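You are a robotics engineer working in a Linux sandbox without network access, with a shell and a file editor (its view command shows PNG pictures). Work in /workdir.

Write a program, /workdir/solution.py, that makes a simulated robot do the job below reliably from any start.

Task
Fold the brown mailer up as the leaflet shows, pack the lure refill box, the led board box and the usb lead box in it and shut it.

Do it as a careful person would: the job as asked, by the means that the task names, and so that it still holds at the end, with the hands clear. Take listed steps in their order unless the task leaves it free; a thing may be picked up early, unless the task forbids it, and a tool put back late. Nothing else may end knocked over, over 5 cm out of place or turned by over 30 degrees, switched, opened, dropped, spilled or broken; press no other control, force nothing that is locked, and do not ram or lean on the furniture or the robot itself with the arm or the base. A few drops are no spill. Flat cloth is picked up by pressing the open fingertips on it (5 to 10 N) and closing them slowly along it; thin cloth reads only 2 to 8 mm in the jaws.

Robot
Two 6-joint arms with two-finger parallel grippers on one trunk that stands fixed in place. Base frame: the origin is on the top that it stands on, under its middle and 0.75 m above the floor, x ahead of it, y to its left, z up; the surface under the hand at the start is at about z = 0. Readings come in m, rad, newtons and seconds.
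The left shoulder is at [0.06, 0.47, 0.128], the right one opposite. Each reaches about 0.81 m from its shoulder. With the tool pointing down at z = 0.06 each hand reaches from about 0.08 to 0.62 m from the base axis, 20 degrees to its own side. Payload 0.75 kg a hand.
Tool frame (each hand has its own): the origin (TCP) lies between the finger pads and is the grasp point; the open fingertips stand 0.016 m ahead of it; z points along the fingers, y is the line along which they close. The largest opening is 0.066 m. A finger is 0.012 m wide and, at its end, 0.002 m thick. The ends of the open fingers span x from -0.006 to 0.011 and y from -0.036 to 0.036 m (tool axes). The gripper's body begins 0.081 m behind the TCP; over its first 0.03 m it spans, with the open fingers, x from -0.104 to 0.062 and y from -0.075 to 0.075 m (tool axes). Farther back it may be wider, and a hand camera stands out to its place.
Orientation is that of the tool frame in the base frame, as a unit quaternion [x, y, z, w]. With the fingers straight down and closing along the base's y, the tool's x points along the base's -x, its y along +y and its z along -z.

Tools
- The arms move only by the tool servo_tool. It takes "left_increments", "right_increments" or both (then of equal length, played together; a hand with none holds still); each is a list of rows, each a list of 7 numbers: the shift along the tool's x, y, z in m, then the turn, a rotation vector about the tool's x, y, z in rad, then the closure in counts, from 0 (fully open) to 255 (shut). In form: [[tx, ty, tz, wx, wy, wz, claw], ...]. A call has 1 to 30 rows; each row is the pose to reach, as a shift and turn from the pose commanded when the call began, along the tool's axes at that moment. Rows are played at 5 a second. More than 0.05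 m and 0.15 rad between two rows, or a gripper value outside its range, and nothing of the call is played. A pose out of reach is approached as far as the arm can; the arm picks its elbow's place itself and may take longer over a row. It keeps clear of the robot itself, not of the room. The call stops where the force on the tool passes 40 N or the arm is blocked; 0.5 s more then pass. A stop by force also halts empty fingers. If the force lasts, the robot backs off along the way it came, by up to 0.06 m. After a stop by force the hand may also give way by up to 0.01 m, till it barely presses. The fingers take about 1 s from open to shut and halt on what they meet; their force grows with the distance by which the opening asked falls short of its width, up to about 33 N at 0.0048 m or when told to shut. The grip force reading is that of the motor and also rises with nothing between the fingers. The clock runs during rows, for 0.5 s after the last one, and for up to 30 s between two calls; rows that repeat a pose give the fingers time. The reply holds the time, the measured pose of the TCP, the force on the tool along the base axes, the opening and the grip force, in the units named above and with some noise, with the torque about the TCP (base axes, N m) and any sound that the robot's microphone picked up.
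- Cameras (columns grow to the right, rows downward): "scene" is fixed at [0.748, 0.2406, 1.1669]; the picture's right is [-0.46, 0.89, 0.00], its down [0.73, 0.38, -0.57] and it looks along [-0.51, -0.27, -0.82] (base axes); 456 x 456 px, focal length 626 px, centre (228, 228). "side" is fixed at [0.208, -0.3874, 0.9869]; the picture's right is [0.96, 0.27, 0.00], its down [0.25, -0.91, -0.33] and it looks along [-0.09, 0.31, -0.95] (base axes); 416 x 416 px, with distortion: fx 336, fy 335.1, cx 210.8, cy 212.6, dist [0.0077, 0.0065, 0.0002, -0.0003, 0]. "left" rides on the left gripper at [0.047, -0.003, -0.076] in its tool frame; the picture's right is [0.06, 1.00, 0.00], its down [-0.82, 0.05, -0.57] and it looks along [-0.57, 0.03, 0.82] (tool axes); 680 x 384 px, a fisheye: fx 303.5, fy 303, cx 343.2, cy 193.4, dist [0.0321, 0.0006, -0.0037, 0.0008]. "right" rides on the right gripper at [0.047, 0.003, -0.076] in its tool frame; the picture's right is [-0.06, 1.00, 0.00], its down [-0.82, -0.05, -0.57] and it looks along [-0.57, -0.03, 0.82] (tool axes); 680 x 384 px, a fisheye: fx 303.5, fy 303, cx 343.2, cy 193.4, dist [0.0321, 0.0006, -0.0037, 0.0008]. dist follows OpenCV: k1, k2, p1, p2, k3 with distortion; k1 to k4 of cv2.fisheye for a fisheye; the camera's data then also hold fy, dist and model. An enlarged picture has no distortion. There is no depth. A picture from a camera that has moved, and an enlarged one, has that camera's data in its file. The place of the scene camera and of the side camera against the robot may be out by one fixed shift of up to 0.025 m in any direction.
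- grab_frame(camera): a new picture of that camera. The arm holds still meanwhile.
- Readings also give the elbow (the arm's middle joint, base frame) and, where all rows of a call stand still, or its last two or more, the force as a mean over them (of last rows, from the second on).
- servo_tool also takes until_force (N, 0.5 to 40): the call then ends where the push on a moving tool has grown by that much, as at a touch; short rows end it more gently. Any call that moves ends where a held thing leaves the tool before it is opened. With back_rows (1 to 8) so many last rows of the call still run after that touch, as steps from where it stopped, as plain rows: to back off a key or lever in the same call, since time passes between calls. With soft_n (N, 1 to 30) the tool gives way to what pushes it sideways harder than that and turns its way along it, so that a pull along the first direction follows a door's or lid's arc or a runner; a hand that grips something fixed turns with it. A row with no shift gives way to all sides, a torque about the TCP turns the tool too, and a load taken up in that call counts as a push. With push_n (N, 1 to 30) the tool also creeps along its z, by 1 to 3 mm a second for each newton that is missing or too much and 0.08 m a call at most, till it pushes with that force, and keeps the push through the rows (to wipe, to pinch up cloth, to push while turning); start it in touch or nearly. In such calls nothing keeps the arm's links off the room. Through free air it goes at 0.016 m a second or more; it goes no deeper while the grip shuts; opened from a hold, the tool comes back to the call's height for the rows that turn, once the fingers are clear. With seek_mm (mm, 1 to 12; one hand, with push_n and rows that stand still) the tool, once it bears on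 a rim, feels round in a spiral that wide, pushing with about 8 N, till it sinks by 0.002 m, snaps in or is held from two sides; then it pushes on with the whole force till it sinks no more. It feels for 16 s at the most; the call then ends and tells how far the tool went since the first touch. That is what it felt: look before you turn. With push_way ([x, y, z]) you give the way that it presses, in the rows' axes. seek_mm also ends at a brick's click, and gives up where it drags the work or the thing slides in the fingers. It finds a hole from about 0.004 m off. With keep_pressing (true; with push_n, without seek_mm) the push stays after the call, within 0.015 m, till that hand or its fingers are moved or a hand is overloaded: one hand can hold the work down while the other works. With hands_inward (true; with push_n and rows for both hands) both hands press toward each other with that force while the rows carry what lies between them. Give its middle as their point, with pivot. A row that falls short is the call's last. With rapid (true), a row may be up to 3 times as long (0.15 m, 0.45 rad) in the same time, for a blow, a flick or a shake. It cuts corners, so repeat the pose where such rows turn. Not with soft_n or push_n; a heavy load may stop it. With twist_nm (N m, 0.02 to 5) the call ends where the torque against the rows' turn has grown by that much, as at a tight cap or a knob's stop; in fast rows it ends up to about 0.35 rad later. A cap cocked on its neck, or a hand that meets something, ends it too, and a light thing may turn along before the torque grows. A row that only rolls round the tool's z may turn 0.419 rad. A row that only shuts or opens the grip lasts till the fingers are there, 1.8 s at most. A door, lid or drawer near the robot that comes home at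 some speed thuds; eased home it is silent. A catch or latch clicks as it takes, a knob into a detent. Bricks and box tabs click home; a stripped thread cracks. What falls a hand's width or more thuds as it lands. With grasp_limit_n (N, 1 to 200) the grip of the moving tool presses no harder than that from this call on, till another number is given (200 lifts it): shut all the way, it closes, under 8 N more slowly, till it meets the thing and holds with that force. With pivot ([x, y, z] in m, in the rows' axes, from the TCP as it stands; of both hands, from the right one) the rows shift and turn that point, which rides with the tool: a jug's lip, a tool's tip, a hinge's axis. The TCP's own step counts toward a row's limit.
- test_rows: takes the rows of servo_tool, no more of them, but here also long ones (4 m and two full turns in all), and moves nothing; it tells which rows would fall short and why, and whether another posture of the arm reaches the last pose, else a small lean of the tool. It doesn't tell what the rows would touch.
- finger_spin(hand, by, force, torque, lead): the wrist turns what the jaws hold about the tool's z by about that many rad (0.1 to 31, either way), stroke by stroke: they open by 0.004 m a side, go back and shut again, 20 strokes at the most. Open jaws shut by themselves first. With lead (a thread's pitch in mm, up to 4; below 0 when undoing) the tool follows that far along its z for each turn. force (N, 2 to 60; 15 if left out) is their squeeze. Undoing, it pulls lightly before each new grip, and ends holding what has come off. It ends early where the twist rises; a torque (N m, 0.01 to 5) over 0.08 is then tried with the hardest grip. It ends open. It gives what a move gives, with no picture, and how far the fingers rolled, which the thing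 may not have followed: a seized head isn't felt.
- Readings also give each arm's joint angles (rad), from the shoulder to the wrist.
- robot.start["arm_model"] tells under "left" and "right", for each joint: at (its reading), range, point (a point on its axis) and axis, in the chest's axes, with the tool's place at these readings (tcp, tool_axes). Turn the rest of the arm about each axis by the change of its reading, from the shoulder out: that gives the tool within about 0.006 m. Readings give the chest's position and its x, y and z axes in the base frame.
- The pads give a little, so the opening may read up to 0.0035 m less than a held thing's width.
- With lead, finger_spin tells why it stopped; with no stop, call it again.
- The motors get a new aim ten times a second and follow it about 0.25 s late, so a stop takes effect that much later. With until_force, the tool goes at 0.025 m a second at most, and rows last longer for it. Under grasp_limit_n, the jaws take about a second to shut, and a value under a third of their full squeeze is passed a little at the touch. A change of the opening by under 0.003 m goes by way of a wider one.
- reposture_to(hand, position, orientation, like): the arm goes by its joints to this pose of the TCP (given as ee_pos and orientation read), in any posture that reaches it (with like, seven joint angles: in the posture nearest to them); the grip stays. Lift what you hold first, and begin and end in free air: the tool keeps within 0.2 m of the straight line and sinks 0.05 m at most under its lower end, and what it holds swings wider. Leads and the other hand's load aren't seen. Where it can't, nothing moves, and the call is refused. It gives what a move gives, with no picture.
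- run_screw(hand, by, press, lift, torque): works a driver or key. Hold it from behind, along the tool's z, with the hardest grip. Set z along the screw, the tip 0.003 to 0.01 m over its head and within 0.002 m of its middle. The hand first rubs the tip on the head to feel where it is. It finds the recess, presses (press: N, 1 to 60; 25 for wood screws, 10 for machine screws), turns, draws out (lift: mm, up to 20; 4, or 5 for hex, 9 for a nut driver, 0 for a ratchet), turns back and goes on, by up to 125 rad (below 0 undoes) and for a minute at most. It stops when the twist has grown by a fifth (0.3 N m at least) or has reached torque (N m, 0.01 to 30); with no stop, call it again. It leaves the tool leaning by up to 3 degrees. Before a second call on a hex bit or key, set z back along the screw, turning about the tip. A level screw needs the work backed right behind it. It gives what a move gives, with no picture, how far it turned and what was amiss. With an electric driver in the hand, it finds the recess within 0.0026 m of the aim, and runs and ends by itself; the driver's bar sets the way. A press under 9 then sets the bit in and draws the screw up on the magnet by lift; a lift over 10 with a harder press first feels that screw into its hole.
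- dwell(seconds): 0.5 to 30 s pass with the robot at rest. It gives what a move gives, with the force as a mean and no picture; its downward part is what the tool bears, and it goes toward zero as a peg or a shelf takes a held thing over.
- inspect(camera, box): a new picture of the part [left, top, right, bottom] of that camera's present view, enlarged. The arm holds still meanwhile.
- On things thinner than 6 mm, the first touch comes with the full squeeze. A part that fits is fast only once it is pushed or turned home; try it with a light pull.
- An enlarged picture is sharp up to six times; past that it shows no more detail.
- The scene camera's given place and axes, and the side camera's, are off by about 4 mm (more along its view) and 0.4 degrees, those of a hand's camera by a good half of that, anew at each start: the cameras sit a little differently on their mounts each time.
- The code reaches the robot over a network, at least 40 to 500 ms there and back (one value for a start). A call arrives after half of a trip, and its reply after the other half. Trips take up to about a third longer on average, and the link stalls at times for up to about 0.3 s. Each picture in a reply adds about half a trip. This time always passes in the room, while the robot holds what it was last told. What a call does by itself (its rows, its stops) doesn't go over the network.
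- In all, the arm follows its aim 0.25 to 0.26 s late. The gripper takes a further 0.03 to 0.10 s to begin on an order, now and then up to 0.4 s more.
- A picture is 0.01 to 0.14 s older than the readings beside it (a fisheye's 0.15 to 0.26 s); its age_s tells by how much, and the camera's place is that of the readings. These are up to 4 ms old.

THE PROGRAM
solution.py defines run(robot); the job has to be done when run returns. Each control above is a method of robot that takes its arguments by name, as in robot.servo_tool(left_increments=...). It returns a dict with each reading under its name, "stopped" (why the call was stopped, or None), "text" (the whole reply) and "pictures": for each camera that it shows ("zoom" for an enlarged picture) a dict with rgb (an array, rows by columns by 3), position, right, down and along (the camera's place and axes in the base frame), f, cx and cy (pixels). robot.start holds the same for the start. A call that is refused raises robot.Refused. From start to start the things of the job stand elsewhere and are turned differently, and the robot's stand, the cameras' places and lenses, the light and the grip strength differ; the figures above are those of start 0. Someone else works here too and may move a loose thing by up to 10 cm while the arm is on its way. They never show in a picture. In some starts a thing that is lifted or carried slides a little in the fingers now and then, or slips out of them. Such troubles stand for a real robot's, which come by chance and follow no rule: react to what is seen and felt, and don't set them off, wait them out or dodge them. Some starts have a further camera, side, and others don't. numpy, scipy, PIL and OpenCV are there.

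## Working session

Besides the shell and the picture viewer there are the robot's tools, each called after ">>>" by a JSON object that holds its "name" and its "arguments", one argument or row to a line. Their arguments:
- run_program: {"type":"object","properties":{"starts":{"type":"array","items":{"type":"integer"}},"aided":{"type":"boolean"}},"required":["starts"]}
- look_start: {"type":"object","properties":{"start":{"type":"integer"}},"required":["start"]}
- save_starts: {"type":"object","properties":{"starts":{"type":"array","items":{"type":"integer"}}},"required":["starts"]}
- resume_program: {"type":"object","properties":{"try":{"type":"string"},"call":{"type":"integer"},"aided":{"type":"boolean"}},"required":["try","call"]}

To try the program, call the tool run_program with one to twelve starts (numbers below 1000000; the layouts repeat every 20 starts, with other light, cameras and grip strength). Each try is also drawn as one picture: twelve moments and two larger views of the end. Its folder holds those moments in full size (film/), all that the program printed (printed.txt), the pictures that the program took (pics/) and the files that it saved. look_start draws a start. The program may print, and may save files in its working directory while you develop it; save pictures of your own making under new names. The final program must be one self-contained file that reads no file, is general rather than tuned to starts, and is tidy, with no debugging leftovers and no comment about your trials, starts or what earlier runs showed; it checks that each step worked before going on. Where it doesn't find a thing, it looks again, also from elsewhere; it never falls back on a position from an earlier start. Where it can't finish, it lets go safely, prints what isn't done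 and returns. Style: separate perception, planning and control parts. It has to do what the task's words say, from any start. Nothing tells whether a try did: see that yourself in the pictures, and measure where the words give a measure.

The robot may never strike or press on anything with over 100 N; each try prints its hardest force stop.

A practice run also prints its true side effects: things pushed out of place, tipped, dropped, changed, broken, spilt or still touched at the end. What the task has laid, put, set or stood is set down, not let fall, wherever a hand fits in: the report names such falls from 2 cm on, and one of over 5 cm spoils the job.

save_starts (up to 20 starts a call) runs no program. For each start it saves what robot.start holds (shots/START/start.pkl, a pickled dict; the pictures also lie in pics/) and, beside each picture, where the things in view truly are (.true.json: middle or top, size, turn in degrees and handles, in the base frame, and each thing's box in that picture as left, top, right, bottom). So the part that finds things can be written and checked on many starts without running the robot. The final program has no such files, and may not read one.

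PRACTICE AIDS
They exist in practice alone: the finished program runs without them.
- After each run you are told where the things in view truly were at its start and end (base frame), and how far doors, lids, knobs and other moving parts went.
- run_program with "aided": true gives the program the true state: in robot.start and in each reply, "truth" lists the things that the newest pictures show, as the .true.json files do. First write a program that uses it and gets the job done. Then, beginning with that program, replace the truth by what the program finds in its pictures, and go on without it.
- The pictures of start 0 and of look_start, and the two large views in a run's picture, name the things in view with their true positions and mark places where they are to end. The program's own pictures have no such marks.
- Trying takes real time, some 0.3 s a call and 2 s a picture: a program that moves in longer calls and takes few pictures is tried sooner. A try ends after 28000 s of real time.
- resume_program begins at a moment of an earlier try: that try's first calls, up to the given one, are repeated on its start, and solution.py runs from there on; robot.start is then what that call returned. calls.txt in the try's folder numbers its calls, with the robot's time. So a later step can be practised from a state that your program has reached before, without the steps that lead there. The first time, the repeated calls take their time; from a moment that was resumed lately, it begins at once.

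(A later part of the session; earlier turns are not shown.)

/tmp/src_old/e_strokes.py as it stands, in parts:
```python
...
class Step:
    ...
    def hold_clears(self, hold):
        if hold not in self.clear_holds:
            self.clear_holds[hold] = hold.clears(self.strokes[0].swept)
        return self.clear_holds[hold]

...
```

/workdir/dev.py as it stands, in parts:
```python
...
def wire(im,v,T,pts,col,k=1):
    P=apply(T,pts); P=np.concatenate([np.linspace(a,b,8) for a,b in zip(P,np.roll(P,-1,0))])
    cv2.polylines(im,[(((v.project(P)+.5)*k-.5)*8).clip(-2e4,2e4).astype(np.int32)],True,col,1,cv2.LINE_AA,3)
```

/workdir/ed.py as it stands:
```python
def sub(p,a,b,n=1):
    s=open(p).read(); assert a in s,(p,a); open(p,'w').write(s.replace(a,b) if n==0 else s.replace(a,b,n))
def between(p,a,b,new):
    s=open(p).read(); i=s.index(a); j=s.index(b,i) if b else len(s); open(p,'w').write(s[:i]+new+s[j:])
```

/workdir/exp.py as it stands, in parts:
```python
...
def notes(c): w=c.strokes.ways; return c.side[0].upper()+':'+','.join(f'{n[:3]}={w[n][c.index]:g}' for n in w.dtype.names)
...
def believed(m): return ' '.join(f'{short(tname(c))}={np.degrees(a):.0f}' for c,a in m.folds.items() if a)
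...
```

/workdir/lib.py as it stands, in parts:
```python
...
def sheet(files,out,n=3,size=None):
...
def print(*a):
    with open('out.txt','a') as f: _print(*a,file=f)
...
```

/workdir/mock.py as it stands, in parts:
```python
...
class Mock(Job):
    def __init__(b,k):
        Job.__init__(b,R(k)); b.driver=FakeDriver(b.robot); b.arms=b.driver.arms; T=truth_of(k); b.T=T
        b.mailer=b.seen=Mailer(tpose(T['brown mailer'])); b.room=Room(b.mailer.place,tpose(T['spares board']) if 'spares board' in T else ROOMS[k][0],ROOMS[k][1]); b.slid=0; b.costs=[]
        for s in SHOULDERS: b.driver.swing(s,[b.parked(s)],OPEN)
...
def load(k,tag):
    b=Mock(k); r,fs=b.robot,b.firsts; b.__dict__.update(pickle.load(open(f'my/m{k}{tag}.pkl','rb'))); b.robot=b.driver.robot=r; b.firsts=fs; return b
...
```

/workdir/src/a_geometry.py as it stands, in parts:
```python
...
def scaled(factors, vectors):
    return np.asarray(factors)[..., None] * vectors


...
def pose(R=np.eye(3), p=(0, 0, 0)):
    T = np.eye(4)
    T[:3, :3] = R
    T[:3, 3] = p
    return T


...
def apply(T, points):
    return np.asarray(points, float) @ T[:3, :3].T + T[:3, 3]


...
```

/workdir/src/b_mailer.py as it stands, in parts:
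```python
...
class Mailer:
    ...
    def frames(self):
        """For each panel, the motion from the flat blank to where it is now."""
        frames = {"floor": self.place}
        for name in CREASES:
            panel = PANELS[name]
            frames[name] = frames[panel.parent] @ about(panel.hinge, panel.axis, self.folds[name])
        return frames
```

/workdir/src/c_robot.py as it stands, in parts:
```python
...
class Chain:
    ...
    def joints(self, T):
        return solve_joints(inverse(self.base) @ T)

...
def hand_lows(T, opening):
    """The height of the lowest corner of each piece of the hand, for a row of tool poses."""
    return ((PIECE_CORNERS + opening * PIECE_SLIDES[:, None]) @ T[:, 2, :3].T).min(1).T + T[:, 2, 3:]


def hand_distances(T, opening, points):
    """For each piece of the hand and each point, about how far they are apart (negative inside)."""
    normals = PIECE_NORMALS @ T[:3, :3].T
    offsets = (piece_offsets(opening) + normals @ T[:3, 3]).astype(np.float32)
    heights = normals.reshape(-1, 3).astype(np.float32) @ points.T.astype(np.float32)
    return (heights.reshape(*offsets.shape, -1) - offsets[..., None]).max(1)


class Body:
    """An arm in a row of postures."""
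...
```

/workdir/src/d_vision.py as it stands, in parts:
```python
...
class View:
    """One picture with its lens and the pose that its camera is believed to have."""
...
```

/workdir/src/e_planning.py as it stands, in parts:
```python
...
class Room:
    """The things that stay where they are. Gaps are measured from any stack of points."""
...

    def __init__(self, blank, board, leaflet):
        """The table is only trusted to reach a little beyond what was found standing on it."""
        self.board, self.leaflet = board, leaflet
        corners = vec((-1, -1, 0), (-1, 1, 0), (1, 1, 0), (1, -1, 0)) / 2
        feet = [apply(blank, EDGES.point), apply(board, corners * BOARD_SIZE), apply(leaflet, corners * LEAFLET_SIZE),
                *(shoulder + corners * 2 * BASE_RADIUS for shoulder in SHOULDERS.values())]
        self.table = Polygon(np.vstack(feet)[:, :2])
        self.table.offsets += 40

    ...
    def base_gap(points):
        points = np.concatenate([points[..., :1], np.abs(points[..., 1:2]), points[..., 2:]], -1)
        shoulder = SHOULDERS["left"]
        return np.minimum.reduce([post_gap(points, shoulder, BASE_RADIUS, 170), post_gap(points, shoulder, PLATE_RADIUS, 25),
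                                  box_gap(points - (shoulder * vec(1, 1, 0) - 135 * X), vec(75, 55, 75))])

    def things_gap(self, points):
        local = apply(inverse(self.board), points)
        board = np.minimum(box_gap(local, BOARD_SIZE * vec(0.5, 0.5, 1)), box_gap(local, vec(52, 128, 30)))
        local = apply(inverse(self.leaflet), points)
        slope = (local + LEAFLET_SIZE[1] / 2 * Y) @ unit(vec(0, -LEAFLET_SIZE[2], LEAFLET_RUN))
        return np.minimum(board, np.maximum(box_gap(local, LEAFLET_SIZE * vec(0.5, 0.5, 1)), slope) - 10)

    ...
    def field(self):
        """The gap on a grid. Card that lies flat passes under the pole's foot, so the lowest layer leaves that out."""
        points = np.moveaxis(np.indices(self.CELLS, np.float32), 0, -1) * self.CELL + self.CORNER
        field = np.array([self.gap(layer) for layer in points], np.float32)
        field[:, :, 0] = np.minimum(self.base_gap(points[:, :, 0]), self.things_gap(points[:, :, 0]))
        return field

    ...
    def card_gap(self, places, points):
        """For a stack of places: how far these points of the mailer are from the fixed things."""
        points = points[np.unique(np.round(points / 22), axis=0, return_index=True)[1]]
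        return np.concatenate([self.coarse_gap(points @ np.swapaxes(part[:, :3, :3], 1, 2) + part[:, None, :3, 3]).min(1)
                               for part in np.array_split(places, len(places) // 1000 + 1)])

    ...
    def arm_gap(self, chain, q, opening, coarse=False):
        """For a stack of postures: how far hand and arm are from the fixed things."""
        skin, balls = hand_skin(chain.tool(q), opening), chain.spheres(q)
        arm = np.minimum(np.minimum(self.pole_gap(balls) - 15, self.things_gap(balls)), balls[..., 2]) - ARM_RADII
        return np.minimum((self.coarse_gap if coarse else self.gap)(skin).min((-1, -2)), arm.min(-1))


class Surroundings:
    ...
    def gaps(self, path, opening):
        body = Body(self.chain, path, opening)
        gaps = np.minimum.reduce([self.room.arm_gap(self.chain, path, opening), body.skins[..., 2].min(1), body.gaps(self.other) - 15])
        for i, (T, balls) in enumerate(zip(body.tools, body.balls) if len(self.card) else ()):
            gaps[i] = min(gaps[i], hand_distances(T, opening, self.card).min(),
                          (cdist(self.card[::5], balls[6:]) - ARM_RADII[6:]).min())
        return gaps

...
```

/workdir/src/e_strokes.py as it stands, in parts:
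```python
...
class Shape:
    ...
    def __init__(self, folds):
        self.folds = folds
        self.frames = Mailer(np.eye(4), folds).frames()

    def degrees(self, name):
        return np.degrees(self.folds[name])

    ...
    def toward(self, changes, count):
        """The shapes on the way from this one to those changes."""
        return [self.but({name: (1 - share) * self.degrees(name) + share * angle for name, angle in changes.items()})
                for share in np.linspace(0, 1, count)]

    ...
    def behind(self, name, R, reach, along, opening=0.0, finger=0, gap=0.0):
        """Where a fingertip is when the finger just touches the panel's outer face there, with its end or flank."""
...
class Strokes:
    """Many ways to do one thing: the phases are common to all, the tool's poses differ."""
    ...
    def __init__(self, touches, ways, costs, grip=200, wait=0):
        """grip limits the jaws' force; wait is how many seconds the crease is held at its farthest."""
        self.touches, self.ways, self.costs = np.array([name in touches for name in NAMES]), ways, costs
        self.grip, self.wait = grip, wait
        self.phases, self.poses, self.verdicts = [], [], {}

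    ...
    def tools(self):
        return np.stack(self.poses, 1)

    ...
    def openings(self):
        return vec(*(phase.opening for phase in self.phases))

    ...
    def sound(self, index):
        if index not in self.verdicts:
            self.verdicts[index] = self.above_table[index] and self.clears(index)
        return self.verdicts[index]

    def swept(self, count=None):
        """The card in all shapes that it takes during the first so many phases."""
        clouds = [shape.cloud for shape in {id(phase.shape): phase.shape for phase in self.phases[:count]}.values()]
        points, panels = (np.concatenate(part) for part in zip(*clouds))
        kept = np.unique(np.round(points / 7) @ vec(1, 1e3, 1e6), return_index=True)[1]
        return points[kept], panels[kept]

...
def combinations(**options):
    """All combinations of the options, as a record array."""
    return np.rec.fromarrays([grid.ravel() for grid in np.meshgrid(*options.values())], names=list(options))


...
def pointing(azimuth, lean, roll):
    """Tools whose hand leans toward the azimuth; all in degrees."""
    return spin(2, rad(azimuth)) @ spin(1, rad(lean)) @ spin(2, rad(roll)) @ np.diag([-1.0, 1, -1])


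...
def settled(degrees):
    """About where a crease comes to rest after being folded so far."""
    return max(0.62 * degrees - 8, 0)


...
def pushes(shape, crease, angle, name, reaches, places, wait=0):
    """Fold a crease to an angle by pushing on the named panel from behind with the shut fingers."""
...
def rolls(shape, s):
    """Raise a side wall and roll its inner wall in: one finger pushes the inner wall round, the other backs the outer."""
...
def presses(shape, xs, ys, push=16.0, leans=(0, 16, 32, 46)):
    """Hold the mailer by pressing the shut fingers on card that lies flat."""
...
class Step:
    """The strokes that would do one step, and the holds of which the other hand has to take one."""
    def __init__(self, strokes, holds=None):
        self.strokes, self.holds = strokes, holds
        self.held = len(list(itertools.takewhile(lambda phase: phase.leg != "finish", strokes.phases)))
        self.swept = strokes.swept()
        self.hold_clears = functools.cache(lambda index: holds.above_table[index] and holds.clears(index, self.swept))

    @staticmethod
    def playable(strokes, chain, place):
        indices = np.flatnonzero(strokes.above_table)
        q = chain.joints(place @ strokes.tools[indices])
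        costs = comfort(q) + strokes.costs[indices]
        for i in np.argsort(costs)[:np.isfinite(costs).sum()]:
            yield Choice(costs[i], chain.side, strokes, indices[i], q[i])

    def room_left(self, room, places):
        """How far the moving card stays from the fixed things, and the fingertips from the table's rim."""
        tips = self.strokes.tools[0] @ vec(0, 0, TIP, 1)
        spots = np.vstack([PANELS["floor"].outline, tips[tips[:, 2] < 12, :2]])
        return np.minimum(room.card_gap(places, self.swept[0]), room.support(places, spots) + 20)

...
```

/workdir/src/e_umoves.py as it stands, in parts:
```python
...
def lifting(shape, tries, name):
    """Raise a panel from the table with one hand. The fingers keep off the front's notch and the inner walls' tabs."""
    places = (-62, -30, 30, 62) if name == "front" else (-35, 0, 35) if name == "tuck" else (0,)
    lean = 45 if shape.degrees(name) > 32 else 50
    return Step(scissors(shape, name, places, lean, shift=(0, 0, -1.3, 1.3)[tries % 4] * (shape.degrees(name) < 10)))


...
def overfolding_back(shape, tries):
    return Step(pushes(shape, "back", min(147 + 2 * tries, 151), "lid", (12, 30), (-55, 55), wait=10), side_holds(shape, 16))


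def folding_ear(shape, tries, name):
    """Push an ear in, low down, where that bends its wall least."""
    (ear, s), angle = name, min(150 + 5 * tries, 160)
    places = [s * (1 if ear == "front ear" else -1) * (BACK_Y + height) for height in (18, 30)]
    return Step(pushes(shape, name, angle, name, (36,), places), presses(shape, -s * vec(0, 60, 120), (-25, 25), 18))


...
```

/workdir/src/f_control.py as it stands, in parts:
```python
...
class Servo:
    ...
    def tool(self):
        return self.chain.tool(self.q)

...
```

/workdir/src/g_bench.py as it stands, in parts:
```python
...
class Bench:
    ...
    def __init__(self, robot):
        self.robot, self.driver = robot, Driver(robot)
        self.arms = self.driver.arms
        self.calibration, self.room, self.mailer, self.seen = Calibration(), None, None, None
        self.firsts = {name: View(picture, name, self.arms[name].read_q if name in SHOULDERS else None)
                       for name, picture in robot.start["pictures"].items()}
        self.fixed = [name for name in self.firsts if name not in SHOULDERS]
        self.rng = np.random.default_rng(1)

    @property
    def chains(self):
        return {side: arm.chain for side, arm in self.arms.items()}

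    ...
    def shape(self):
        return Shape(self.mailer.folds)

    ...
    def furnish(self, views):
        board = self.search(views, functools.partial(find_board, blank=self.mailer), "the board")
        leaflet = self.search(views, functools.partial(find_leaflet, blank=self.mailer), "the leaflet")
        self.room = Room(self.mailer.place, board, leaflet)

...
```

```bash
cd /workdir && sed -i 's/return np.degrees(self.folds\[name\])/return float(np.degrees(self.folds[name]))/' src/e_strokes.py && cat > t5.py <<'E'
from mock import *
def why(st,n=6):
  C=Counter()
  for i in range(0,len(st.ways),1+len(st.ways)//150):
    for k,(T,ph) in enumerate(zip(st.tools[i],st.phases)):
        pts,pan=ph.shape.cloud; g=hand_distances(T,ph.opening,pts)
        if ph.touching: g[:4,st.touches[pan]]=np.inf
        lo=hand_lows(T[None],ph.opening)[0]
        if lo[4:].min()<8 or lo.min()<-2.5: C[f'{k}{ph.leg} table']+=1
        for x in {f"{k}{ph.leg} {'ffffPPcm'[j]} {NAMES[pan[g[j].argmin()]]}" for j in range(8) if g[j].min()<st.MARGINS[j]}: C[x]+=1
  print('  why',C.most_common(n))
def sounds(st,n=12):
  I=[i for i in np.argsort(st.costs) if st.sound(i)]; print('  sound',len(I),'of',len(st.ways),st.ways.dtype.names,[tuple(float(v) for v in st.ways[i]) for i in I[:n]])
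def diag(b,st):
  P=b.mailer.place; print('  room',st.room_left(b.room,P[None]),end='')
  for side,c in b.chains.items():
    W=[w for w in st.playable(st.strokes,c,P) if st.strokes.sound(w.index)]; Wf=[w for w in W if b.room.arm_gap(c,w.joints,w.strokes.openings,True).min()>10]
    print('  ',side,'work',len(W),len(Wf),[(float(round(w.cost,2)),notes(w)) for w in Wf[:1]],end=' ')
    if st.holds is not None:
      o=b.chains[OTHER[side]]; H=[h for h in st.playable(st.holds,o,P) if st.hold_clears(h.index)]; print('holds',len(H),end=' ')
      if Wf and H:
        body=Body(c,Wf[0].joints[:st.held],st.strokes.openings[:st.held]); g=[body.gaps(Body(o,h.joints[-1:],st.holds.openings[-1:])) for h in H]; i=np.argmax([x.min() for x in g]); print('best',notes(H[i]),g[i].round(0),end='')
  print()
def topview(b,size=420):
    im=np.full((size,size,3),255,np.uint8); k=size/1300
    def px(p): p=np.atleast_2d(p); return np.column_stack([(650-p[:,1])*k,(850-p[:,0])*k]).astype(np.int32)
    cv2.polylines(im,[px(b.room.table.outline)],True,(200,200,200),1)
    for n,T in b.mailer.frames().items(): cv2.polylines(im,[px(apply(T,np.column_stack([PANELS[n].outline,0*PANELS[n].outline[:,0]])))],True,(0,0,255) if n=='front' else (30,90,150),1)
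    c=vec((-1,-1,0),(-1,1,0),(1,1,0),(1,-1,0))/2
    cv2.polylines(im,[px(apply(b.room.board,c*BOARD_SIZE)),px(apply(b.room.leaflet,c*LEAFLET_SIZE))],True,(0,120,0),1)
    for p,r in((SHOULDERS['left'],PLATE_RADIUS),(SHOULDERS['right'],PLATE_RADIUS),(SHOULDERS['left'],BASE_RADIUS),(SHOULDERS['right'],BASE_RADIUS),(0*X,FOOT_RADIUS)): cv2.circle(im,tuple(px(p)[0].tolist()),int(r*k),(0,0,0),1)
    return im
E
cat > t6.py <<'E'
from t5 import *
ims=[]
for k in (0,1,4,5,6,7,10,13,15):
    b=Mock(k); print(k,xyt(b.mailer.place)); ims.append(topview(b)); cv2.putText(ims[-1],str(k),(5,20),0,.7,(0,0,0),2)
    for n in ('front',('inner',-1),('inner',1),'tuck'): print(' ',n,end=''); diag(b,lifting(b.shape,0,n))
sheet(ims,n=3)
E
export OMP_NUM_THREADS=1; (V=1 timeout 500 python3 mock.py 8 > my/a.txt 2>&1 &  timeout 500 python3 t6.py > my/b.txt 2>&1; wait); cat my/a.txt my/b.txt
```

```text
 plan ('lift', 'front') 0.17 R:alo=62,asi=0,fli=1 1s t=6
 plan ('lift', 'front') 0.23 R:alo=62,asi=0,fli=1 0s t=23
 plan ('lift', 'front') 0.62 L:alo=30,asi=16,fli=1 0s t=38
 plan ('overfold', 'front') 0.0 R:alo=0,asi=0,fli=1 0s t=62
 plan ('lift', ('inner', -1)) 0.28 L:alo=0,asi=0,fli=-1 0s t=85
 plan ('lift', ('inner', 1)) 0.58 R:alo=0,asi=0,fli=1 0s t=105
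 plan ('lift', ('inner', 1)) 1.08 R:alo=0,asi=-16,fli=-1 0s t=126
 plan ('lift', 'tuck') 0.0 R:alo=35,asi=0,fli=-1 0s t=145
 plan ('lift', 'tuck') 0.0 R:alo=35,asi=0,fli=-1 0s t=163
 slide R:alo=-40,asi=0,fli=1 [ 206.  -16. -109.] -> [ 246.   64. -129.] 5
 plan ('lift', ('inner', -1)) 0.56 L:alo=0,asi=16,fli=1 2s t=195
 plan ('lift', 'back') 0.9 R:alo=40,asi=30,fli=-1 L:x=-135,y=-30,azi=180,lea=32,rol=0 0s t=215
8 TROUBLE the arms cannot get at the mailer to overfold back | FW=86 BW=54 L=4 TF=15 LIW=37 RIW=37 [ 246.   64. -129.] slides 1 sim 253 cpu 11 0.2 0.2 0.6 0.0 0.3 0.6 1.1 0.0 0.0 0.6 0.9
0 [  86. -189.   33.]
  front  room [-1.66]   left work 0 0 []    right work 31 24 [(0.06, 'R:alo=-62,asi=0,fli=-1')] 
  ('inner', -1)  room [6.05]   left work 0 0 []    right work 0 0 [] 
  ('inner', 1)  room [9.94]   left work 3 1 [(2.1, 'L:alo=0,asi=-16,fli=1')]    right work 4 2 [(0.69, 'R:alo=0,asi=0,fli=-1')] 
  tuck  room [-31.54]   left work 12 0 []    right work 11 0 [] 
1 [  91. -124.   31.]
  front  room [-4.61]   left work 0 0 []    right work 38 21 [(0.08, 'R:alo=-62,asi=0,fli=-1')] 
  ('inner', -1)  room [-4.61]   left work 0 0 []    right work 4 1 [(2.33, 'R:alo=0,asi=-16,fli=1')] 
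  ('inner', 1)  room [-4.61]   left work 4 2 [(0.48, 'L:alo=0,asi=-16,fli=1')]    right work 3 2 [(0.32, 'R:alo=0,asi=0,fli=-1')] 
  tuck  room [-4.61]   left work 20 0 []    right work 5 0 [] 
4 [ 269. -150.  112.]
  front  room [31.94]   left work 5 5 [(0.59, 'L:alo=-62,asi=-16,fli=1')]    right work 15 15 [(0.33, 'R:alo=-62,asi=0,fli=-1')] 
  ('inner', -1)  room [31.94]   left work 0 0 []    right work 4 4 [(0.0, 'R:alo=0,asi=0,fli=-1')] 
  ('inner', 1)  room [31.94]   left work 0 0 []    right work 2 2 [(0.24, 'R:alo=0,asi=0,fli=1')] 
  tuck  room [27.]   left work 1 0 []    right work 14 8 [(0.06, 'R:alo=35,asi=0,fli=1')] 
5 [ 111. -163.   71.]
  front  room [-6.]   left work 3 1 [(1.38, 'L:alo=-62,asi=-16,fli=1')]    right work 16 13 [(0.0, 'R:alo=-30,asi=0,fli=-1')] 
  ('inner', -1)  room [-25.]   left work 0 0 []    right work 2 0 [] 
  ('inner', 1)  room [-17.8]   left work 2 0 []    right work 3 0 [] 
  tuck  room [0.17]   left work 7 0 []    right work 11 0 [] 
6 [ 103. -186.   52.]
  front  room [-5.12]   left work 0 0 []    right work 17 15 [(0.0, 'R:alo=-62,asi=0,fli=-1')] 
  ('inner', -1)  room [-25.]   left work 0 0 []    right work 1 0 [] 
  ('inner', 1)  room [8.5]   left work 2 0 []    right work 3 1 [(1.38, 'R:alo=0,asi=32,fli=1')] 
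  tuck  room [-19.81]   left work 14 0 []    right work 10 0 [] 
7 [  73. -231.   20.]
  front  room [-12.69]   left work 0 0 []    right work 26 10 [(0.43, 'R:alo=-62,asi=-16,fli=-1')] 
  ('inner', -1)  room [0.17]   left work 0 0 []    right work 0 0 [] 
  ('inner', 1)  room [0.17]   left work 1 0 []    right work 3 3 [(0.4, 'R:alo=0,asi=-16,fli=-1')] 
  tuck  room [-55.68]   left work 6 0 []    right work 9 0 [] 
10 [  44. -201.   79.]
  front  room [-22.]   left work 3 0 []    right work 15 7 [(0.53, 'R:alo=30,asi=-16,fli=-1')] 
  ('inner', -1)  room [-38.63]   left work 0 0 []    right work 0 0 [] 
  ('inner', 1)  room [-22.]   left work 0 0 []    right work 3 0 [] 
  tuck  room [-22.]   left work 3 0 []    right work 5 0 [] 
13 [  75. -229.   18.]
  front  room [-7.59]   left work 0 0 []    right work 30 11 [(0.44, 'R:alo=-62,asi=-16,fli=-1')] 
  ('inner', -1)  room [5.21]   left work 0 0 []    right work 0 0 [] 
  ('inner', 1)  room [5.21]   left work 1 0 []    right work 3 3 [(0.4, 'R:alo=0,asi=-16,fli=-1')] 
  tuck  room [-55.68]   left work 6 0 []    right work 9 0 [] 
15 [  77. -215.   10.]
  front  room [12.37]   left work 0 0 []    right work 36 12 [(0.49, 'R:alo=-62,asi=-16,fli=-1')] 
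  ('inner', -1)  room [26.16]   left work 0 0 []    right work 2 0 [] 
  ('inner', 1)  room [26.16]   left work 1 0 []    right work 4 4 [(0.26, 'R:alo=0,asi=0,fli=-1')] 
  tuck  room [-46.38]   left work 2 0 []    right work 10 0 [] 
```

View /workdir/my/g.png

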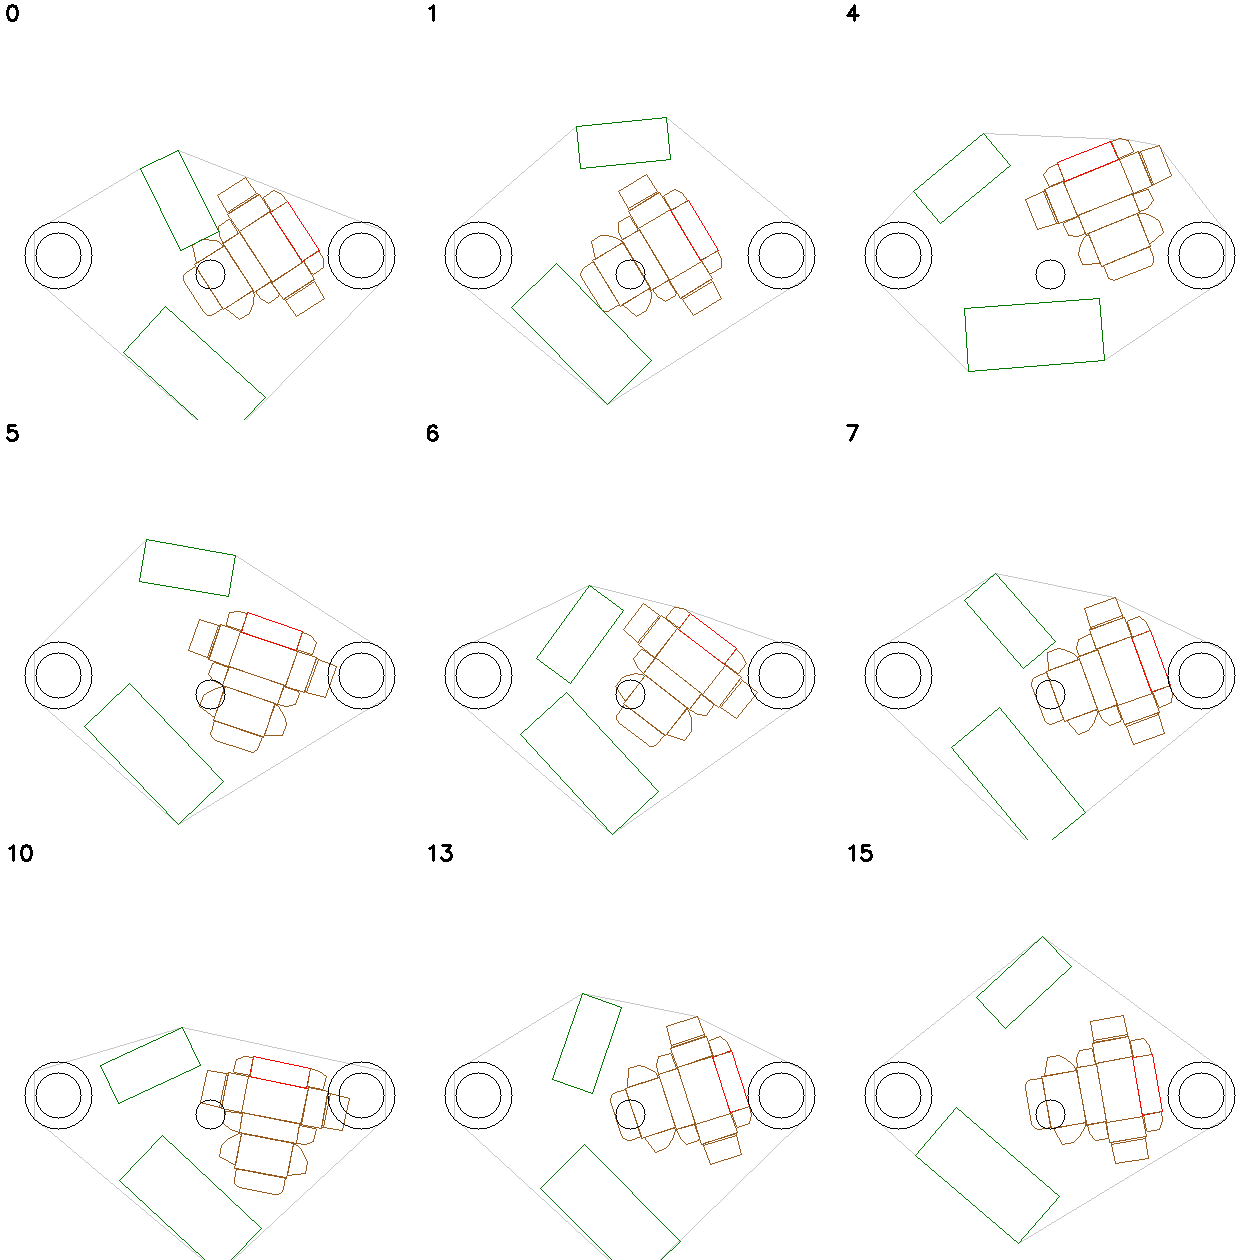

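```bash
cd /workdir && cat > t6.py <<'E'
from t5 import *
ims=[]
for k in (10,5,7):
  S=pickle.load(open(f'shots/{k}/start.pkl','rb'))
  for c in ('scene','side'):
    if c in S['pictures']:
        v=View(S['pictures'][c]); im=cv2.resize(v.rgb[:,:,::-1].astype(np.uint8),None,fx=1.5,fy=1.5,interpolation=cv2.INTER_CUBIC)
        a=np.linspace(0,6.28,24)
        for r,z in((108,0),(72,0)): wire(im,v,pose(p=(60,-470,z)),np.column_stack([r*np.cos(a),r*np.sin(a),0*a]),(0,255,255),1.5)
        ims.append(im)
sheet(ims,n=3,H=600)
for k in range(20):
  S=pickle.load(open(f'shots/{k}/start.pkl','rb')); print(k,[np.round(1000*vec(*S[s+'_ee_pos'])).astype(int).tolist() for s in SHOULDERS],list(S['pictures']))
E
python3 t6.py
```

```text
0 [[353, 32, 205], [338, -246, 278]] ['scene', 'right', 'left', 'side']
1 [[339, 104, 244], [271, -228, 322]] ['scene', 'right', 'left', 'side']
2 [[396, 470, 204], [329, -385, 334]] ['scene', 'right', 'left', 'side']
3 [[286, 45, 265], [311, -279, 303]] ['scene', 'right', 'left', 'side']
4 [[286, 210, 318], [349, -60, 206]] ['scene', 'right', 'left', 'side']
5 [[342, 92, 230], [357, -219, 208]] ['scene', 'right', 'left', 'side']
6 [[340, 99, 207], [303, -184, 300]] ['scene', 'right', 'left', 'side']
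7 [[290, 10, 206], [324, -265, 262]] ['scene', 'right', 'left', 'side']
8 [[396, 471, 205], [284, -307, 337]] ['scene', 'right', 'left', 'side']
9 [[396, 471, 204], [358, -378, 304]] ['scene', 'right', 'left', 'side']
10 [[328, 135, 236], [324, -146, 254]] ['scene', 'right', 'left', 'side']
11 [[396, 470, 204], [289, -303, 303]] ['scene', 'right', 'left', 'side']
12 [[396, 470, 238], [333, -412, 242]] ['scene', 'right', 'left', 'side']
13 [[352, 39, 205], [326, -262, 265]] ['scene', 'right', 'left', 'side']
14 [[343, 87, 206], [368, -199, 208]] ['scene', 'right', 'left', 'side']
15 [[350, 53, 206], [338, -291, 264]] ['scene', 'right', 'left', 'side']
16 [[397, 470, 291], [269, -354, 296]] ['scene', 'right', 'left', 'side']
17 [[336, 112, 207], [342, -241, 271]] ['scene', 'right', 'left', 'side']
18 [[290, -2, 206], [325, -362, 301]] ['scene', 'right', 'left', 'side']
19 [[353, 28, 205], [320, -343, 307]] ['scene', 'right', 'left', 'side']
```

View /workdir/my/g.png

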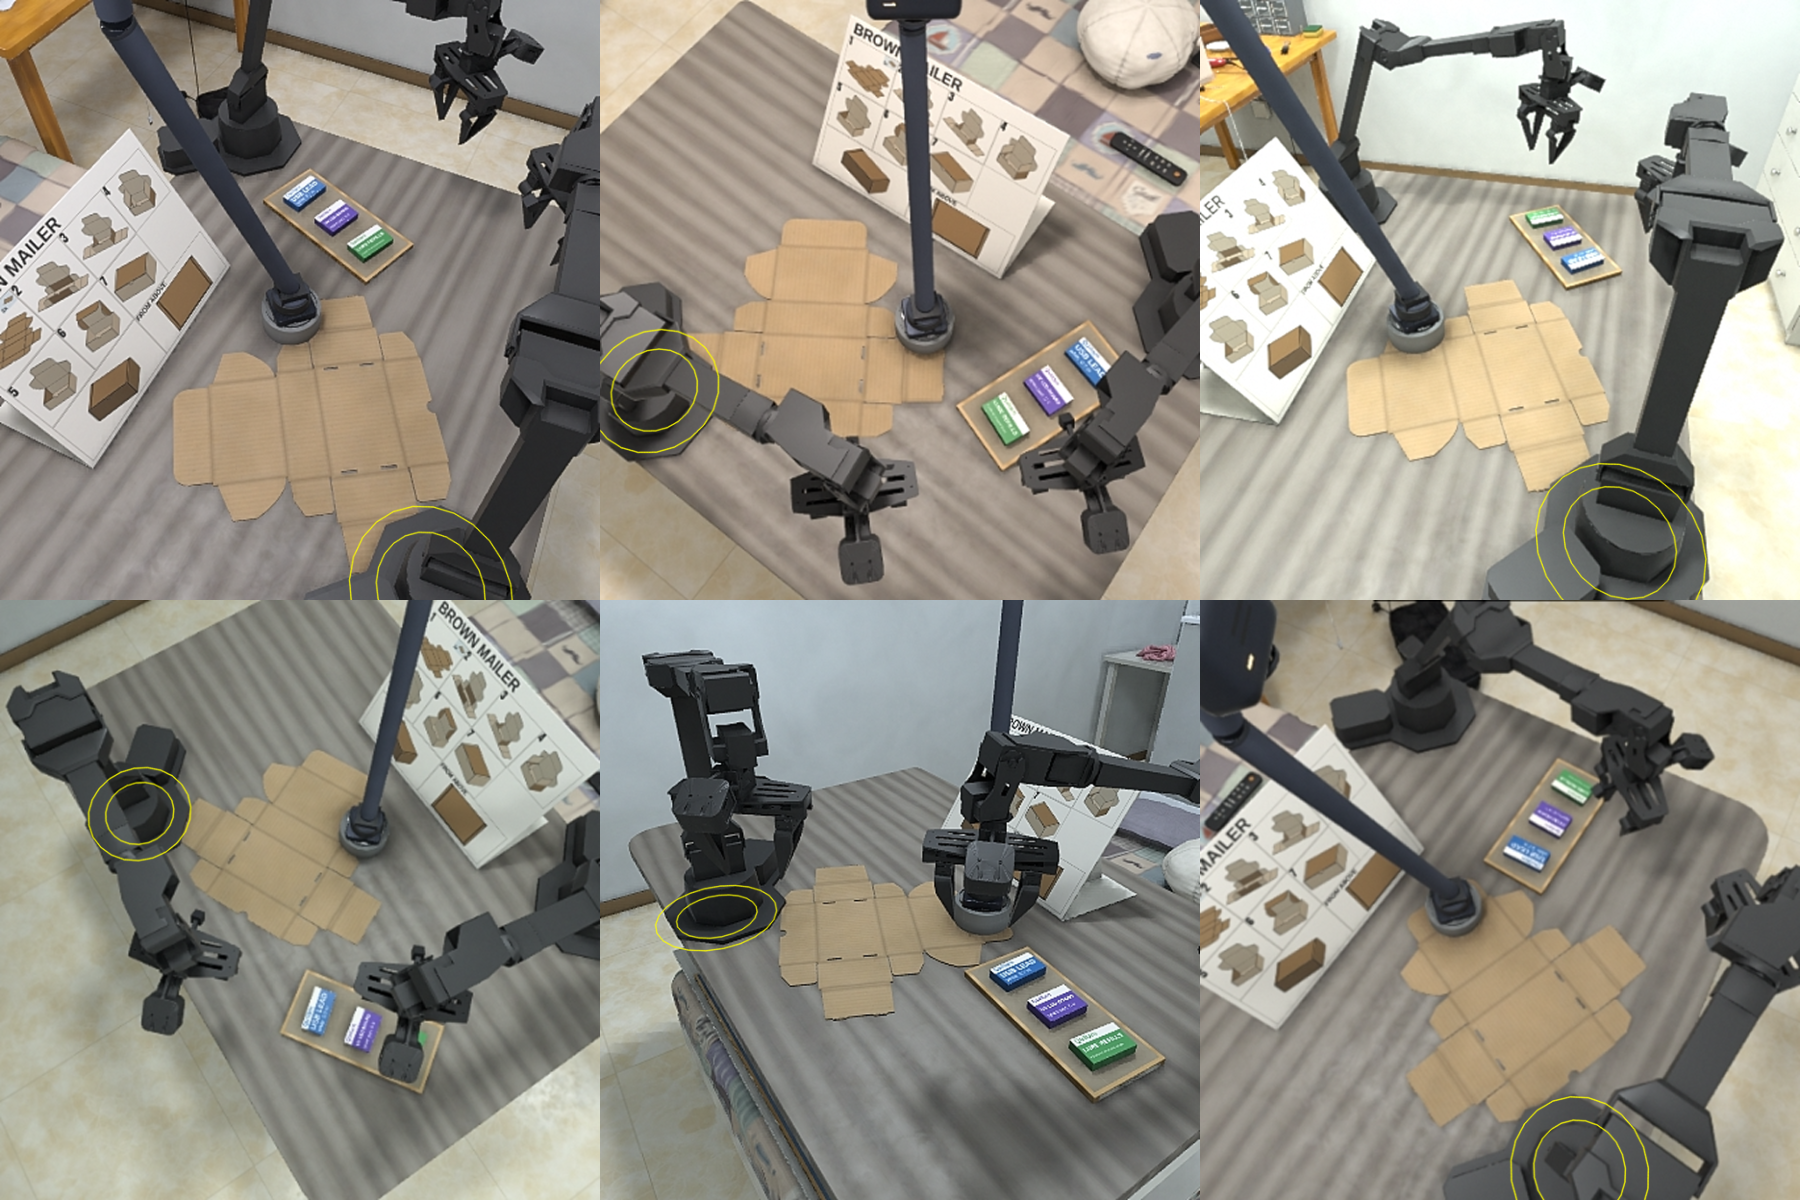

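```bash
cd /workdir && python3 - <<'E'
from ed import *
p='src/e_planning.py'
sub(p,'''    def __init__(self, blank, board, leaflet):
        """The table is only trusted to reach a little beyond what was found standing on it."""''','''    def __init__(self, blank, board, leaflet, hands):
        """The table is only trusted under the hands' first places and a little beyond what stands on it."""''')
sub(p,"*(shoulder + corners * 2 * BASE_RADIUS for shoulder in SHOULDERS.values())]","0.93 * np.array(hands), *(shoulder + corners * 2 * BASE_RADIUS for shoulder in SHOULDERS.values())]")
sub(p,"""Card that lies flat passes under the pole's foot, so the lowest layer leaves that out.""","""Card that lies flat passes under the robot's feet, so the lowest layer leaves them out.""")
sub(p,"field[:, :, 0] = np.minimum(self.base_gap(points[:, :, 0]), self.things_gap(points[:, :, 0]))","field[:, :, 0] = np.minimum(self.base_gap(points[:, :, 0]) + 45, self.things_gap(points[:, :, 0]))")
p='src/g_bench.py'
sub(p,"self.room = Room(self.mailer.place, board, leaflet)","self.room = Room(self.mailer.place, board, leaflet, self.first_hands)")
sub(p,"        self.rng = np.random.default_rng(1)\n","        self.first_hands = [arm.tool[:3, 3] for arm in self.arms.values()]\n        self.rng = np.random.default_rng(1)\n")
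sub('mock.py',"ROOMS[k][1]);","ROOMS[k][1],b.first_hands);")
p='src/e_strokes.py'
sub(p,'''        self.swept = strokes.swept()
''','''        self.swept = strokes.swept()
        first = strokes.phases[0].shape.frames
        moves = [any(np.abs(phase.shape.frames[name] - first[name]).max() > 0.01 for phase in strokes.phases) for name in NAMES]
        self.moving = self.swept[0][np.array(moves)[self.swept[1]] & (self.swept[0][:, 2] > 0)]
''')
sub(p,"room.card_gap(places, self.swept[0])","room.card_gap(places, self.moving)")
E
cat > t6.py <<'E'
from t5 import *
b=load(8,''); print(believed(b.mailer))
st=overfolding_back(b.shape,0); why(st.strokes); sounds(st.strokes); diag(b,st)
E
python3 t6.py
```

```text
FW=86 BW=54 L=4 TF=15 LIW=37 RIW=37
  why [('1near P tuck', 64), ('2fold P tuck', 60), ('0hover P tuck', 53), ('1near f lid', 51), ('3fold P tuck', 41), ('11back P tuck', 41)]
  sound 67 of 960 ('azimuth', 'lean', 'roll', 'follow', 'reach', 'along') [(72.0, 72.0, 270.0, 0.0, 30.0, -55.0), (96.0, 72.0, 180.0, 0.0, 30.0, -55.0), (120.0, 72.0, 270.0, 0.0, 30.0, -55.0), (120.0, 72.0, 180.0, 0.0, 30.0, -55.0), (120.0, 72.0, 180.0, 0.0, 12.0, -55.0), (96.0, 72.0, 90.0, 0.0, 30.0, -55.0), (120.0, 72.0, 90.0, 0.0, 30.0, -55.0), (72.0, 72.0, 90.0, 0.0, 30.0, -55.0), (96.0, 72.0, 270.0, 0.0, 30.0, -55.0), (120.0, 72.0, 270.0, 0.4, 30.0, -55.0), (120.0, 72.0, 180.0, 0.4, 12.0, -55.0), (120.0, 72.0, 180.0, 0.4, 30.0, -55.0)]
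  room [46.46]   left work 0 0 [] holds 0    right work 24 19 [(0.66, 'R:azi=72,lea=72,rol=180,fol=0,rea=30,alo=55')] holds 0 
```

```bash
cd /workdir && cat > t6.py <<'E'
from t5 import *
b=load(8,''); print(believed(b.mailer))
S=b.shape
for a in (140,147):
  for S1 in (S,S.but({('inner',-1):0,('inner',1):0})):
    st=Step(pushes(S1,'back',a,'lid',(12,30),(-55,55)),presses(S1,(135,150,175,200) if S1 is not S else (135,150),(-46,-20,20,46),16))
    I=[i for i in range(0,len(st.holds.ways)) if st.hold_clears(i)]; W=st.holds.ways[I]
    print(a,len(I),sorted(Counter(zip(W.x.tolist(),W.y.tolist(),W.lean.tolist())).items()))
for bk in (85,):
  for ia in (0,22):
    st=lifting(S.but({'back':bk,'lid':0,('inner',1):ia}),0,('inner',1)); why(st.strokes); sounds(st.strokes)
E
python3 t6.py
```

```text
FW=86 BW=54 L=4 TF=15 LIW=37 RIW=37
140 17 [((150, -46, 32), 10), ((150, -46, 46), 4), ((150, -20, 32), 1), ((150, 46, 46), 2)]
140 718 [((135, -46, 46), 2), ((135, -20, 46), 12), ((150, -46, 32), 13), ((150, -46, 46), 22), ((150, -20, 32), 4), ((150, -20, 46), 22), ((150, 20, 32), 1), ((150, 20, 46), 20), ((150, 46, 46), 18), ((175, -46, 16), 5), ((175, -46, 32), 32), ((175, -46, 46), 35), ((175, -20, 32), 28), ((175, -20, 46), 31), ((175, 20, 32), 21), ((175, 20, 46), 25), ((175, 46, 32), 20), ((175, 46, 46), 24), ((200, -46, 16), 26), ((200, -46, 32), 43), ((200, -46, 46), 40), ((200, -20, 16), 23), ((200, -20, 32), 39), ((200, -20, 46), 34), ((200, 20, 16), 20), ((200, 20, 32), 37), ((200, 20, 46), 33), ((200, 46, 16), 20), ((200, 46, 32), 36), ((200, 46, 46), 32)]
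147 18 [((150, -46, 32), 10), ((150, -46, 46), 4), ((150, -20, 32), 2), ((150, 46, 46), 2)]
147 730 [((135, -20, 46), 15), ((150, -46, 32), 11), ((150, -46, 46), 22), ((150, -20, 32), 6), ((150, -20, 46), 21), ((150, 20, 32), 1), ((150, 20, 46), 20), ((150, 46, 32), 2), ((150, 46, 46), 18), ((175, -46, 16), 4), ((175, -46, 32), 33), ((175, -46, 46), 34), ((175, -20, 16), 2), ((175, -20, 32), 28), ((175, -20, 46), 30), ((175, 20, 32), 20), ((175, 20, 46), 26), ((175, 46, 32), 20), ((175, 46, 46), 25), ((200, -46, 16), 30), ((200, -46, 32), 43), ((200, -46, 46), 40), ((200, -20, 0), 1), ((200, -20, 16), 25), ((200, -20, 32), 38), ((200, -20, 46), 36), ((200, 20, 16), 21), ((200, 20, 32), 36), ((200, 20, 46), 33), ((200, 46, 16), 21), ((200, 46, 32), 36), ((200, 46, 46), 32)]
  why [("0hover P ('wing', 1)", 4), ("1near P ('wing', 1)", 4), ("2set P ('wing', 1)", 4), ("3set P ('wing', 1)", 4), ("4grip P ('wing', 1)", 4), ("5fold P ('wing', 1)", 4)]
  sound 0 of 10 ('along', 'aside', 'flip') []
  why [("1near P ('wing', 1)", 4), ("2set P ('wing', 1)", 4), ("3set P ('wing', 1)", 4), ("4grip P ('wing', 1)", 4), ("5fold P ('wing', 1)", 4), ('7fold P lid', 4)]
  sound 0 of 10 ('along', 'aside', 'flip') []
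```

```bash
cd /workdir && cat > t6.py <<'E'
from t5 import *
b=load(8,''); print(believed(b.mailer))
S=b.shape
for ia in (22,28,37):
    S1=S.but({('inner',-1):ia,('inner',1):ia})
    st=Step(pushes(S1,'back',147,'lid',(12,30),(-55,55)),presses(S1,(145,158),(0,24,48),16,(24,36,48)))
    I=[i for i in range(0,len(st.holds.ways)) if st.hold_clears(i)]; W=st.holds.ways[I]
    print(ia,len(I),sorted(Counter(zip(W.x.tolist(),W.y.tolist(),W.lean.tolist())).items()))
S1=S.but({('inner',-1):22,('inner',1):22,'back':86,'lid':0,**dict.fromkeys(EARS,88)})
st=rolls(S1,1); why(st); sounds(st,30)
for s in (1,):
  st=folding_ear(S1.but({('back ear',s):0}),0,('back ear',s)); why(st.strokes); sounds(st.strokes,30)
E
python3 t6.py
```

```text
FW=86 BW=54 L=4 TF=15 LIW=37 RIW=37
22 54 [((145, 0, 36), 2), ((145, 0, 48), 7), ((145, 24, 48), 5), ((158, 0, 36), 15), ((158, 0, 48), 3), ((158, 24, 36), 13), ((158, 48, 36), 8), ((158, 48, 48), 1)]
28 23 [((145, 0, 36), 2), ((145, 0, 48), 1), ((158, 0, 36), 10), ((158, 24, 36), 6), ((158, 48, 36), 3), ((158, 48, 48), 1)]
37 0 []
  why [('1near table', 66), ('14leave P tuck', 28), ('10finish P tuck', 27), ('9finish P tuck', 23), ('11finish P tuck', 22), ('14leave m tuck', 21)]
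  sound 1 of 70 ('along', 'aside', 'flip') [(24.0, 10.0, 1.0)]
  why [("4fold P ('wing', 1)", 74), ("3fold P ('wing', 1)", 72), ("5fold P ('wing', 1)", 72), ("9back P ('wing', 1)", 72), ("3fold f ('wing', 1)", 70), ("6fold P ('wing', 1)", 69)]
  sound 0 of 592 ('azimuth', 'lean', 'roll', 'follow', 'reach', 'along') []
```

```bash
cd /workdir && cat > t6.py <<'E'
from t5 import *
b=load(8,'')
S1=b.shape.but({('inner',-1):22,('inner',1):22,'back':86,'lid':0})
n=('back ear',1)
def T(S,a,n,hs=(18,30),r=(36,)):
    s=n[1]; st=pushes(S,n,a,n,r,[s*(1 if n[0]=='front ear' else -1)*(BACK_Y+h) for h in hs]); I=[i for i in range(len(st.ways)) if st.sound(i)]; W=st.ways[I]
    print(n,round(S.degrees(n)),a,len(I),'/',len(st.ways),sorted(Counter(zip(W.lean.tolist(),W.azimuth.tolist())).items())[:16])
for fe in (0,88):
  print('front ear',fe); S=S1.but({('front ear',1):fe})
  T(S,150,n); T(S,150,n,(30,38),(44,)); T(S,110,n,(30,38),(44,));  T(S,85,n,(30,38),(44,)); T(S.but({n:45}),150,n); T(S.but({n:60}),150,n)
T(S1,150,('front ear',1)); T(S1.but({n:88}),150,('front ear',1))
E
python3 t6.py
```

```text
front ear 0
('back ear', 1) 0 150 0 / 592 []
('back ear', 1) 0 150 2 / 592 [((44, 24), 2)]
('back ear', 1) 0 110 17 / 696 [((44, 0), 10), ((44, 24), 3), ((44, 48), 1), ((58, 48), 2), ((58, 72), 1)]
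('back ear', 1) 0 85 30 / 776 [((44, 0), 15), ((44, 24), 7), ((44, 48), 1), ((58, 24), 2), ((58, 48), 4), ((58, 72), 1)]
('back ear', 1) 45 150 1 / 752 [((44, 312), 1)]
('back ear', 1) 60 150 3 / 744 [((44, 0), 1), ((44, 312), 1), ((44, 336), 1)]
front ear 88
('back ear', 1) 0 150 0 / 592 []
('back ear', 1) 0 150 2 / 592 [((44, 0), 2)]
('back ear', 1) 0 110 3 / 696 [((44, 24), 2), ((58, 72), 1)]
('back ear', 1) 0 85 30 / 776 [((44, 0), 15), ((44, 24), 7), ((44, 48), 1), ((58, 24), 2), ((58, 48), 4), ((58, 72), 1)]
('back ear', 1) 45 150 0 / 752 []
('back ear', 1) 60 150 0 / 744 []
('front ear', 1) 0 150 95 / 592 [((12, 0), 2), ((12, 216), 2), ((12, 240), 12), ((12, 264), 8), ((12, 288), 14), ((12, 312), 9), ((12, 336), 6), ((28, 0), 4), ((28, 240), 6), ((28, 264), 3), ((28, 288), 6), ((28, 312), 4), ((44, 0), 3), ((44, 240), 5), ((44, 264), 2), ((44, 288), 3)]
('front ear', 1) 0 150 95 / 592 [((12, 0), 2), ((12, 216), 2), ((12, 240), 12), ((12, 264), 8), ((12, 288), 14), ((12, 312), 9), ((12, 336), 6), ((28, 0), 4), ((28, 240), 6), ((28, 264), 3), ((28, 288), 6), ((28, 312), 4), ((44, 0), 3), ((44, 240), 5), ((44, 264), 2), ((44, 288), 3)]
```

```bash
cd /workdir && cat > t6.py <<'E'
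from t5 import *
b=load(8,'')
S1=b.shape.but({('inner',-1):22,('inner',1):22,'back':86,'lid':0})
n=('back ear',1)
def pushes2(shape, crease, angle, name, reaches, places, opening=0, lim=-.12):
    start, hinge = shape.degrees(crease), shape.way(crease, PANELS[crease].axis)
    way, after = shape.toward({crease: angle}, 7), shape.but({crease: max(settled(angle), start)})
    ways = combinations(azimuth=range(0, 360, 15), lean=(24,36,48,60), roll=range(0, 360, 45), follow=(0, 0.25,.5), reach=reaches, along=places)
    def turned(pushed):
        follow = Rotation.from_rotvec(scaled(ways.follow * rad(pushed.degrees(crease) - start), hinge)).as_matrix()
        return follow @ pointing(ways.azimuth, ways.lean, ways.roll)
    fingers = [turned(pushed)[..., 2] for pushed in way]
    facing = np.array([z @ pushed.way(name, Z) for z, pushed in zip(fingers, way)])
    apt = (facing.min(0) > lim)
    ways, facing = ways[apt], facing[:, apt]
    strokes = Strokes([name], ways, ways.lean / 200); f=1 if opening else 0
    def add(leg, pushed, gap=0.0, back=0.0):
        R = turned(pushed)
        strokes.add(leg, pushed, R, pushed.behind(name, R, ways.reach, ways.along, opening, f, gap=gap) - back * R[..., 2], opening, f, touching=not gap)
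    add("hover", shape, 9, 35); add("near", shape, 9)
    for pushed in way[1:]: add("fold", pushed)
    add("back", after, 12); add("leave", after, 14, 35)
    return strokes
def T(S,a,n,hs=(30,),r=(42,),**k):
    s=n[1]; st=pushes2(S,n,a,n,r,[s*(1 if n[0]=='front ear' else -1)*(BACK_Y+h) for h in hs],**k); I=[i for i in range(len(st.ways)) if st.sound(i)]; W=st.ways[I]
    print(a,hs,r,k,len(I),'/',len(st.ways),*[f'{l}/{z}/{f}:{c}' for (l,z,f),c in sorted(Counter(zip(W.lean.tolist(),W.azimuth.tolist(),W.follow.tolist())).items())[:22]])
for a in (110,125):
  for k in ({},dict(lim=-.35),dict(opening=66),dict(opening=66,lim=-.35)):
    T(S1,a,n,**k)
T(S1,125,n,(40,),(44,),lim=-.35)
T(S1,125,n,(20,),(44,),lim=-.35)
E
python3 t6.py
```

```text
110 (30,) (42,) {} 20 / 752 48/0/0.0:1 48/0/0.25:6 48/0/0.5:6 48/15/0.25:1 48/15/0.5:5 48/30/0.5:1
110 (30,) (42,) {'lim': -0.35} 27 / 1056 48/0/0.0:1 48/0/0.25:6 48/0/0.5:6 48/15/0.25:1 48/15/0.5:5 48/30/0.5:1 48/345/0.0:2 48/345/0.25:5
110 (30,) (42,) {'opening': 66} 8 / 752 48/0/0.25:1 48/0/0.5:1 48/15/0.5:1 60/0/0.0:1 60/0/0.25:1 60/15/0.25:1 60/15/0.5:1 60/30/0.5:1
110 (30,) (42,) {'opening': 66, 'lim': -0.35} 12 / 1056 36/330/0.25:1 36/330/0.5:1 36/345/0.5:1 48/0/0.25:1 48/0/0.5:1 48/15/0.5:1 48/345/0.25:1 60/0/0.0:1 60/0/0.25:1 60/15/0.25:1 60/15/0.5:1 60/30/0.5:1
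125 (30,) (42,) {} 15 / 680 48/0/0.25:4 48/0/0.5:6 48/15/0.5:4 48/30/0.5:1
125 (30,) (42,) {'lim': -0.35} 18 / 992 48/0/0.25:4 48/0/0.5:6 48/15/0.5:4 48/30/0.5:1 48/345/0.25:3
125 (30,) (42,) {'opening': 66} 6 / 680 48/15/0.5:1 60/0/0.0:1 60/0/0.25:1 60/15/0.25:1 60/15/0.5:1 60/30/0.5:1
125 (30,) (42,) {'opening': 66, 'lim': -0.35} 8 / 992 36/330/0.5:1 48/15/0.5:1 48/345/0.25:1 60/0/0.0:1 60/0/0.25:1 60/15/0.25:1 60/15/0.5:1 60/30/0.5:1
125 (40,) (44,) {'lim': -0.35} 40 / 992 36/0/0.5:3 36/330/0.25:1 36/330/0.5:2 36/345/0.25:1 36/345/0.5:1 48/0/0.25:5 48/0/0.5:6 48/15/0.5:5 48/30/0.5:3 48/345/0.25:6 48/345/0.5:5 60/15/0.5:1 60/345/0.25:1
125 (20,) (44,) {'lim': -0.35} 2 / 992 48/0/0.25:1 48/345/0.25:1
```

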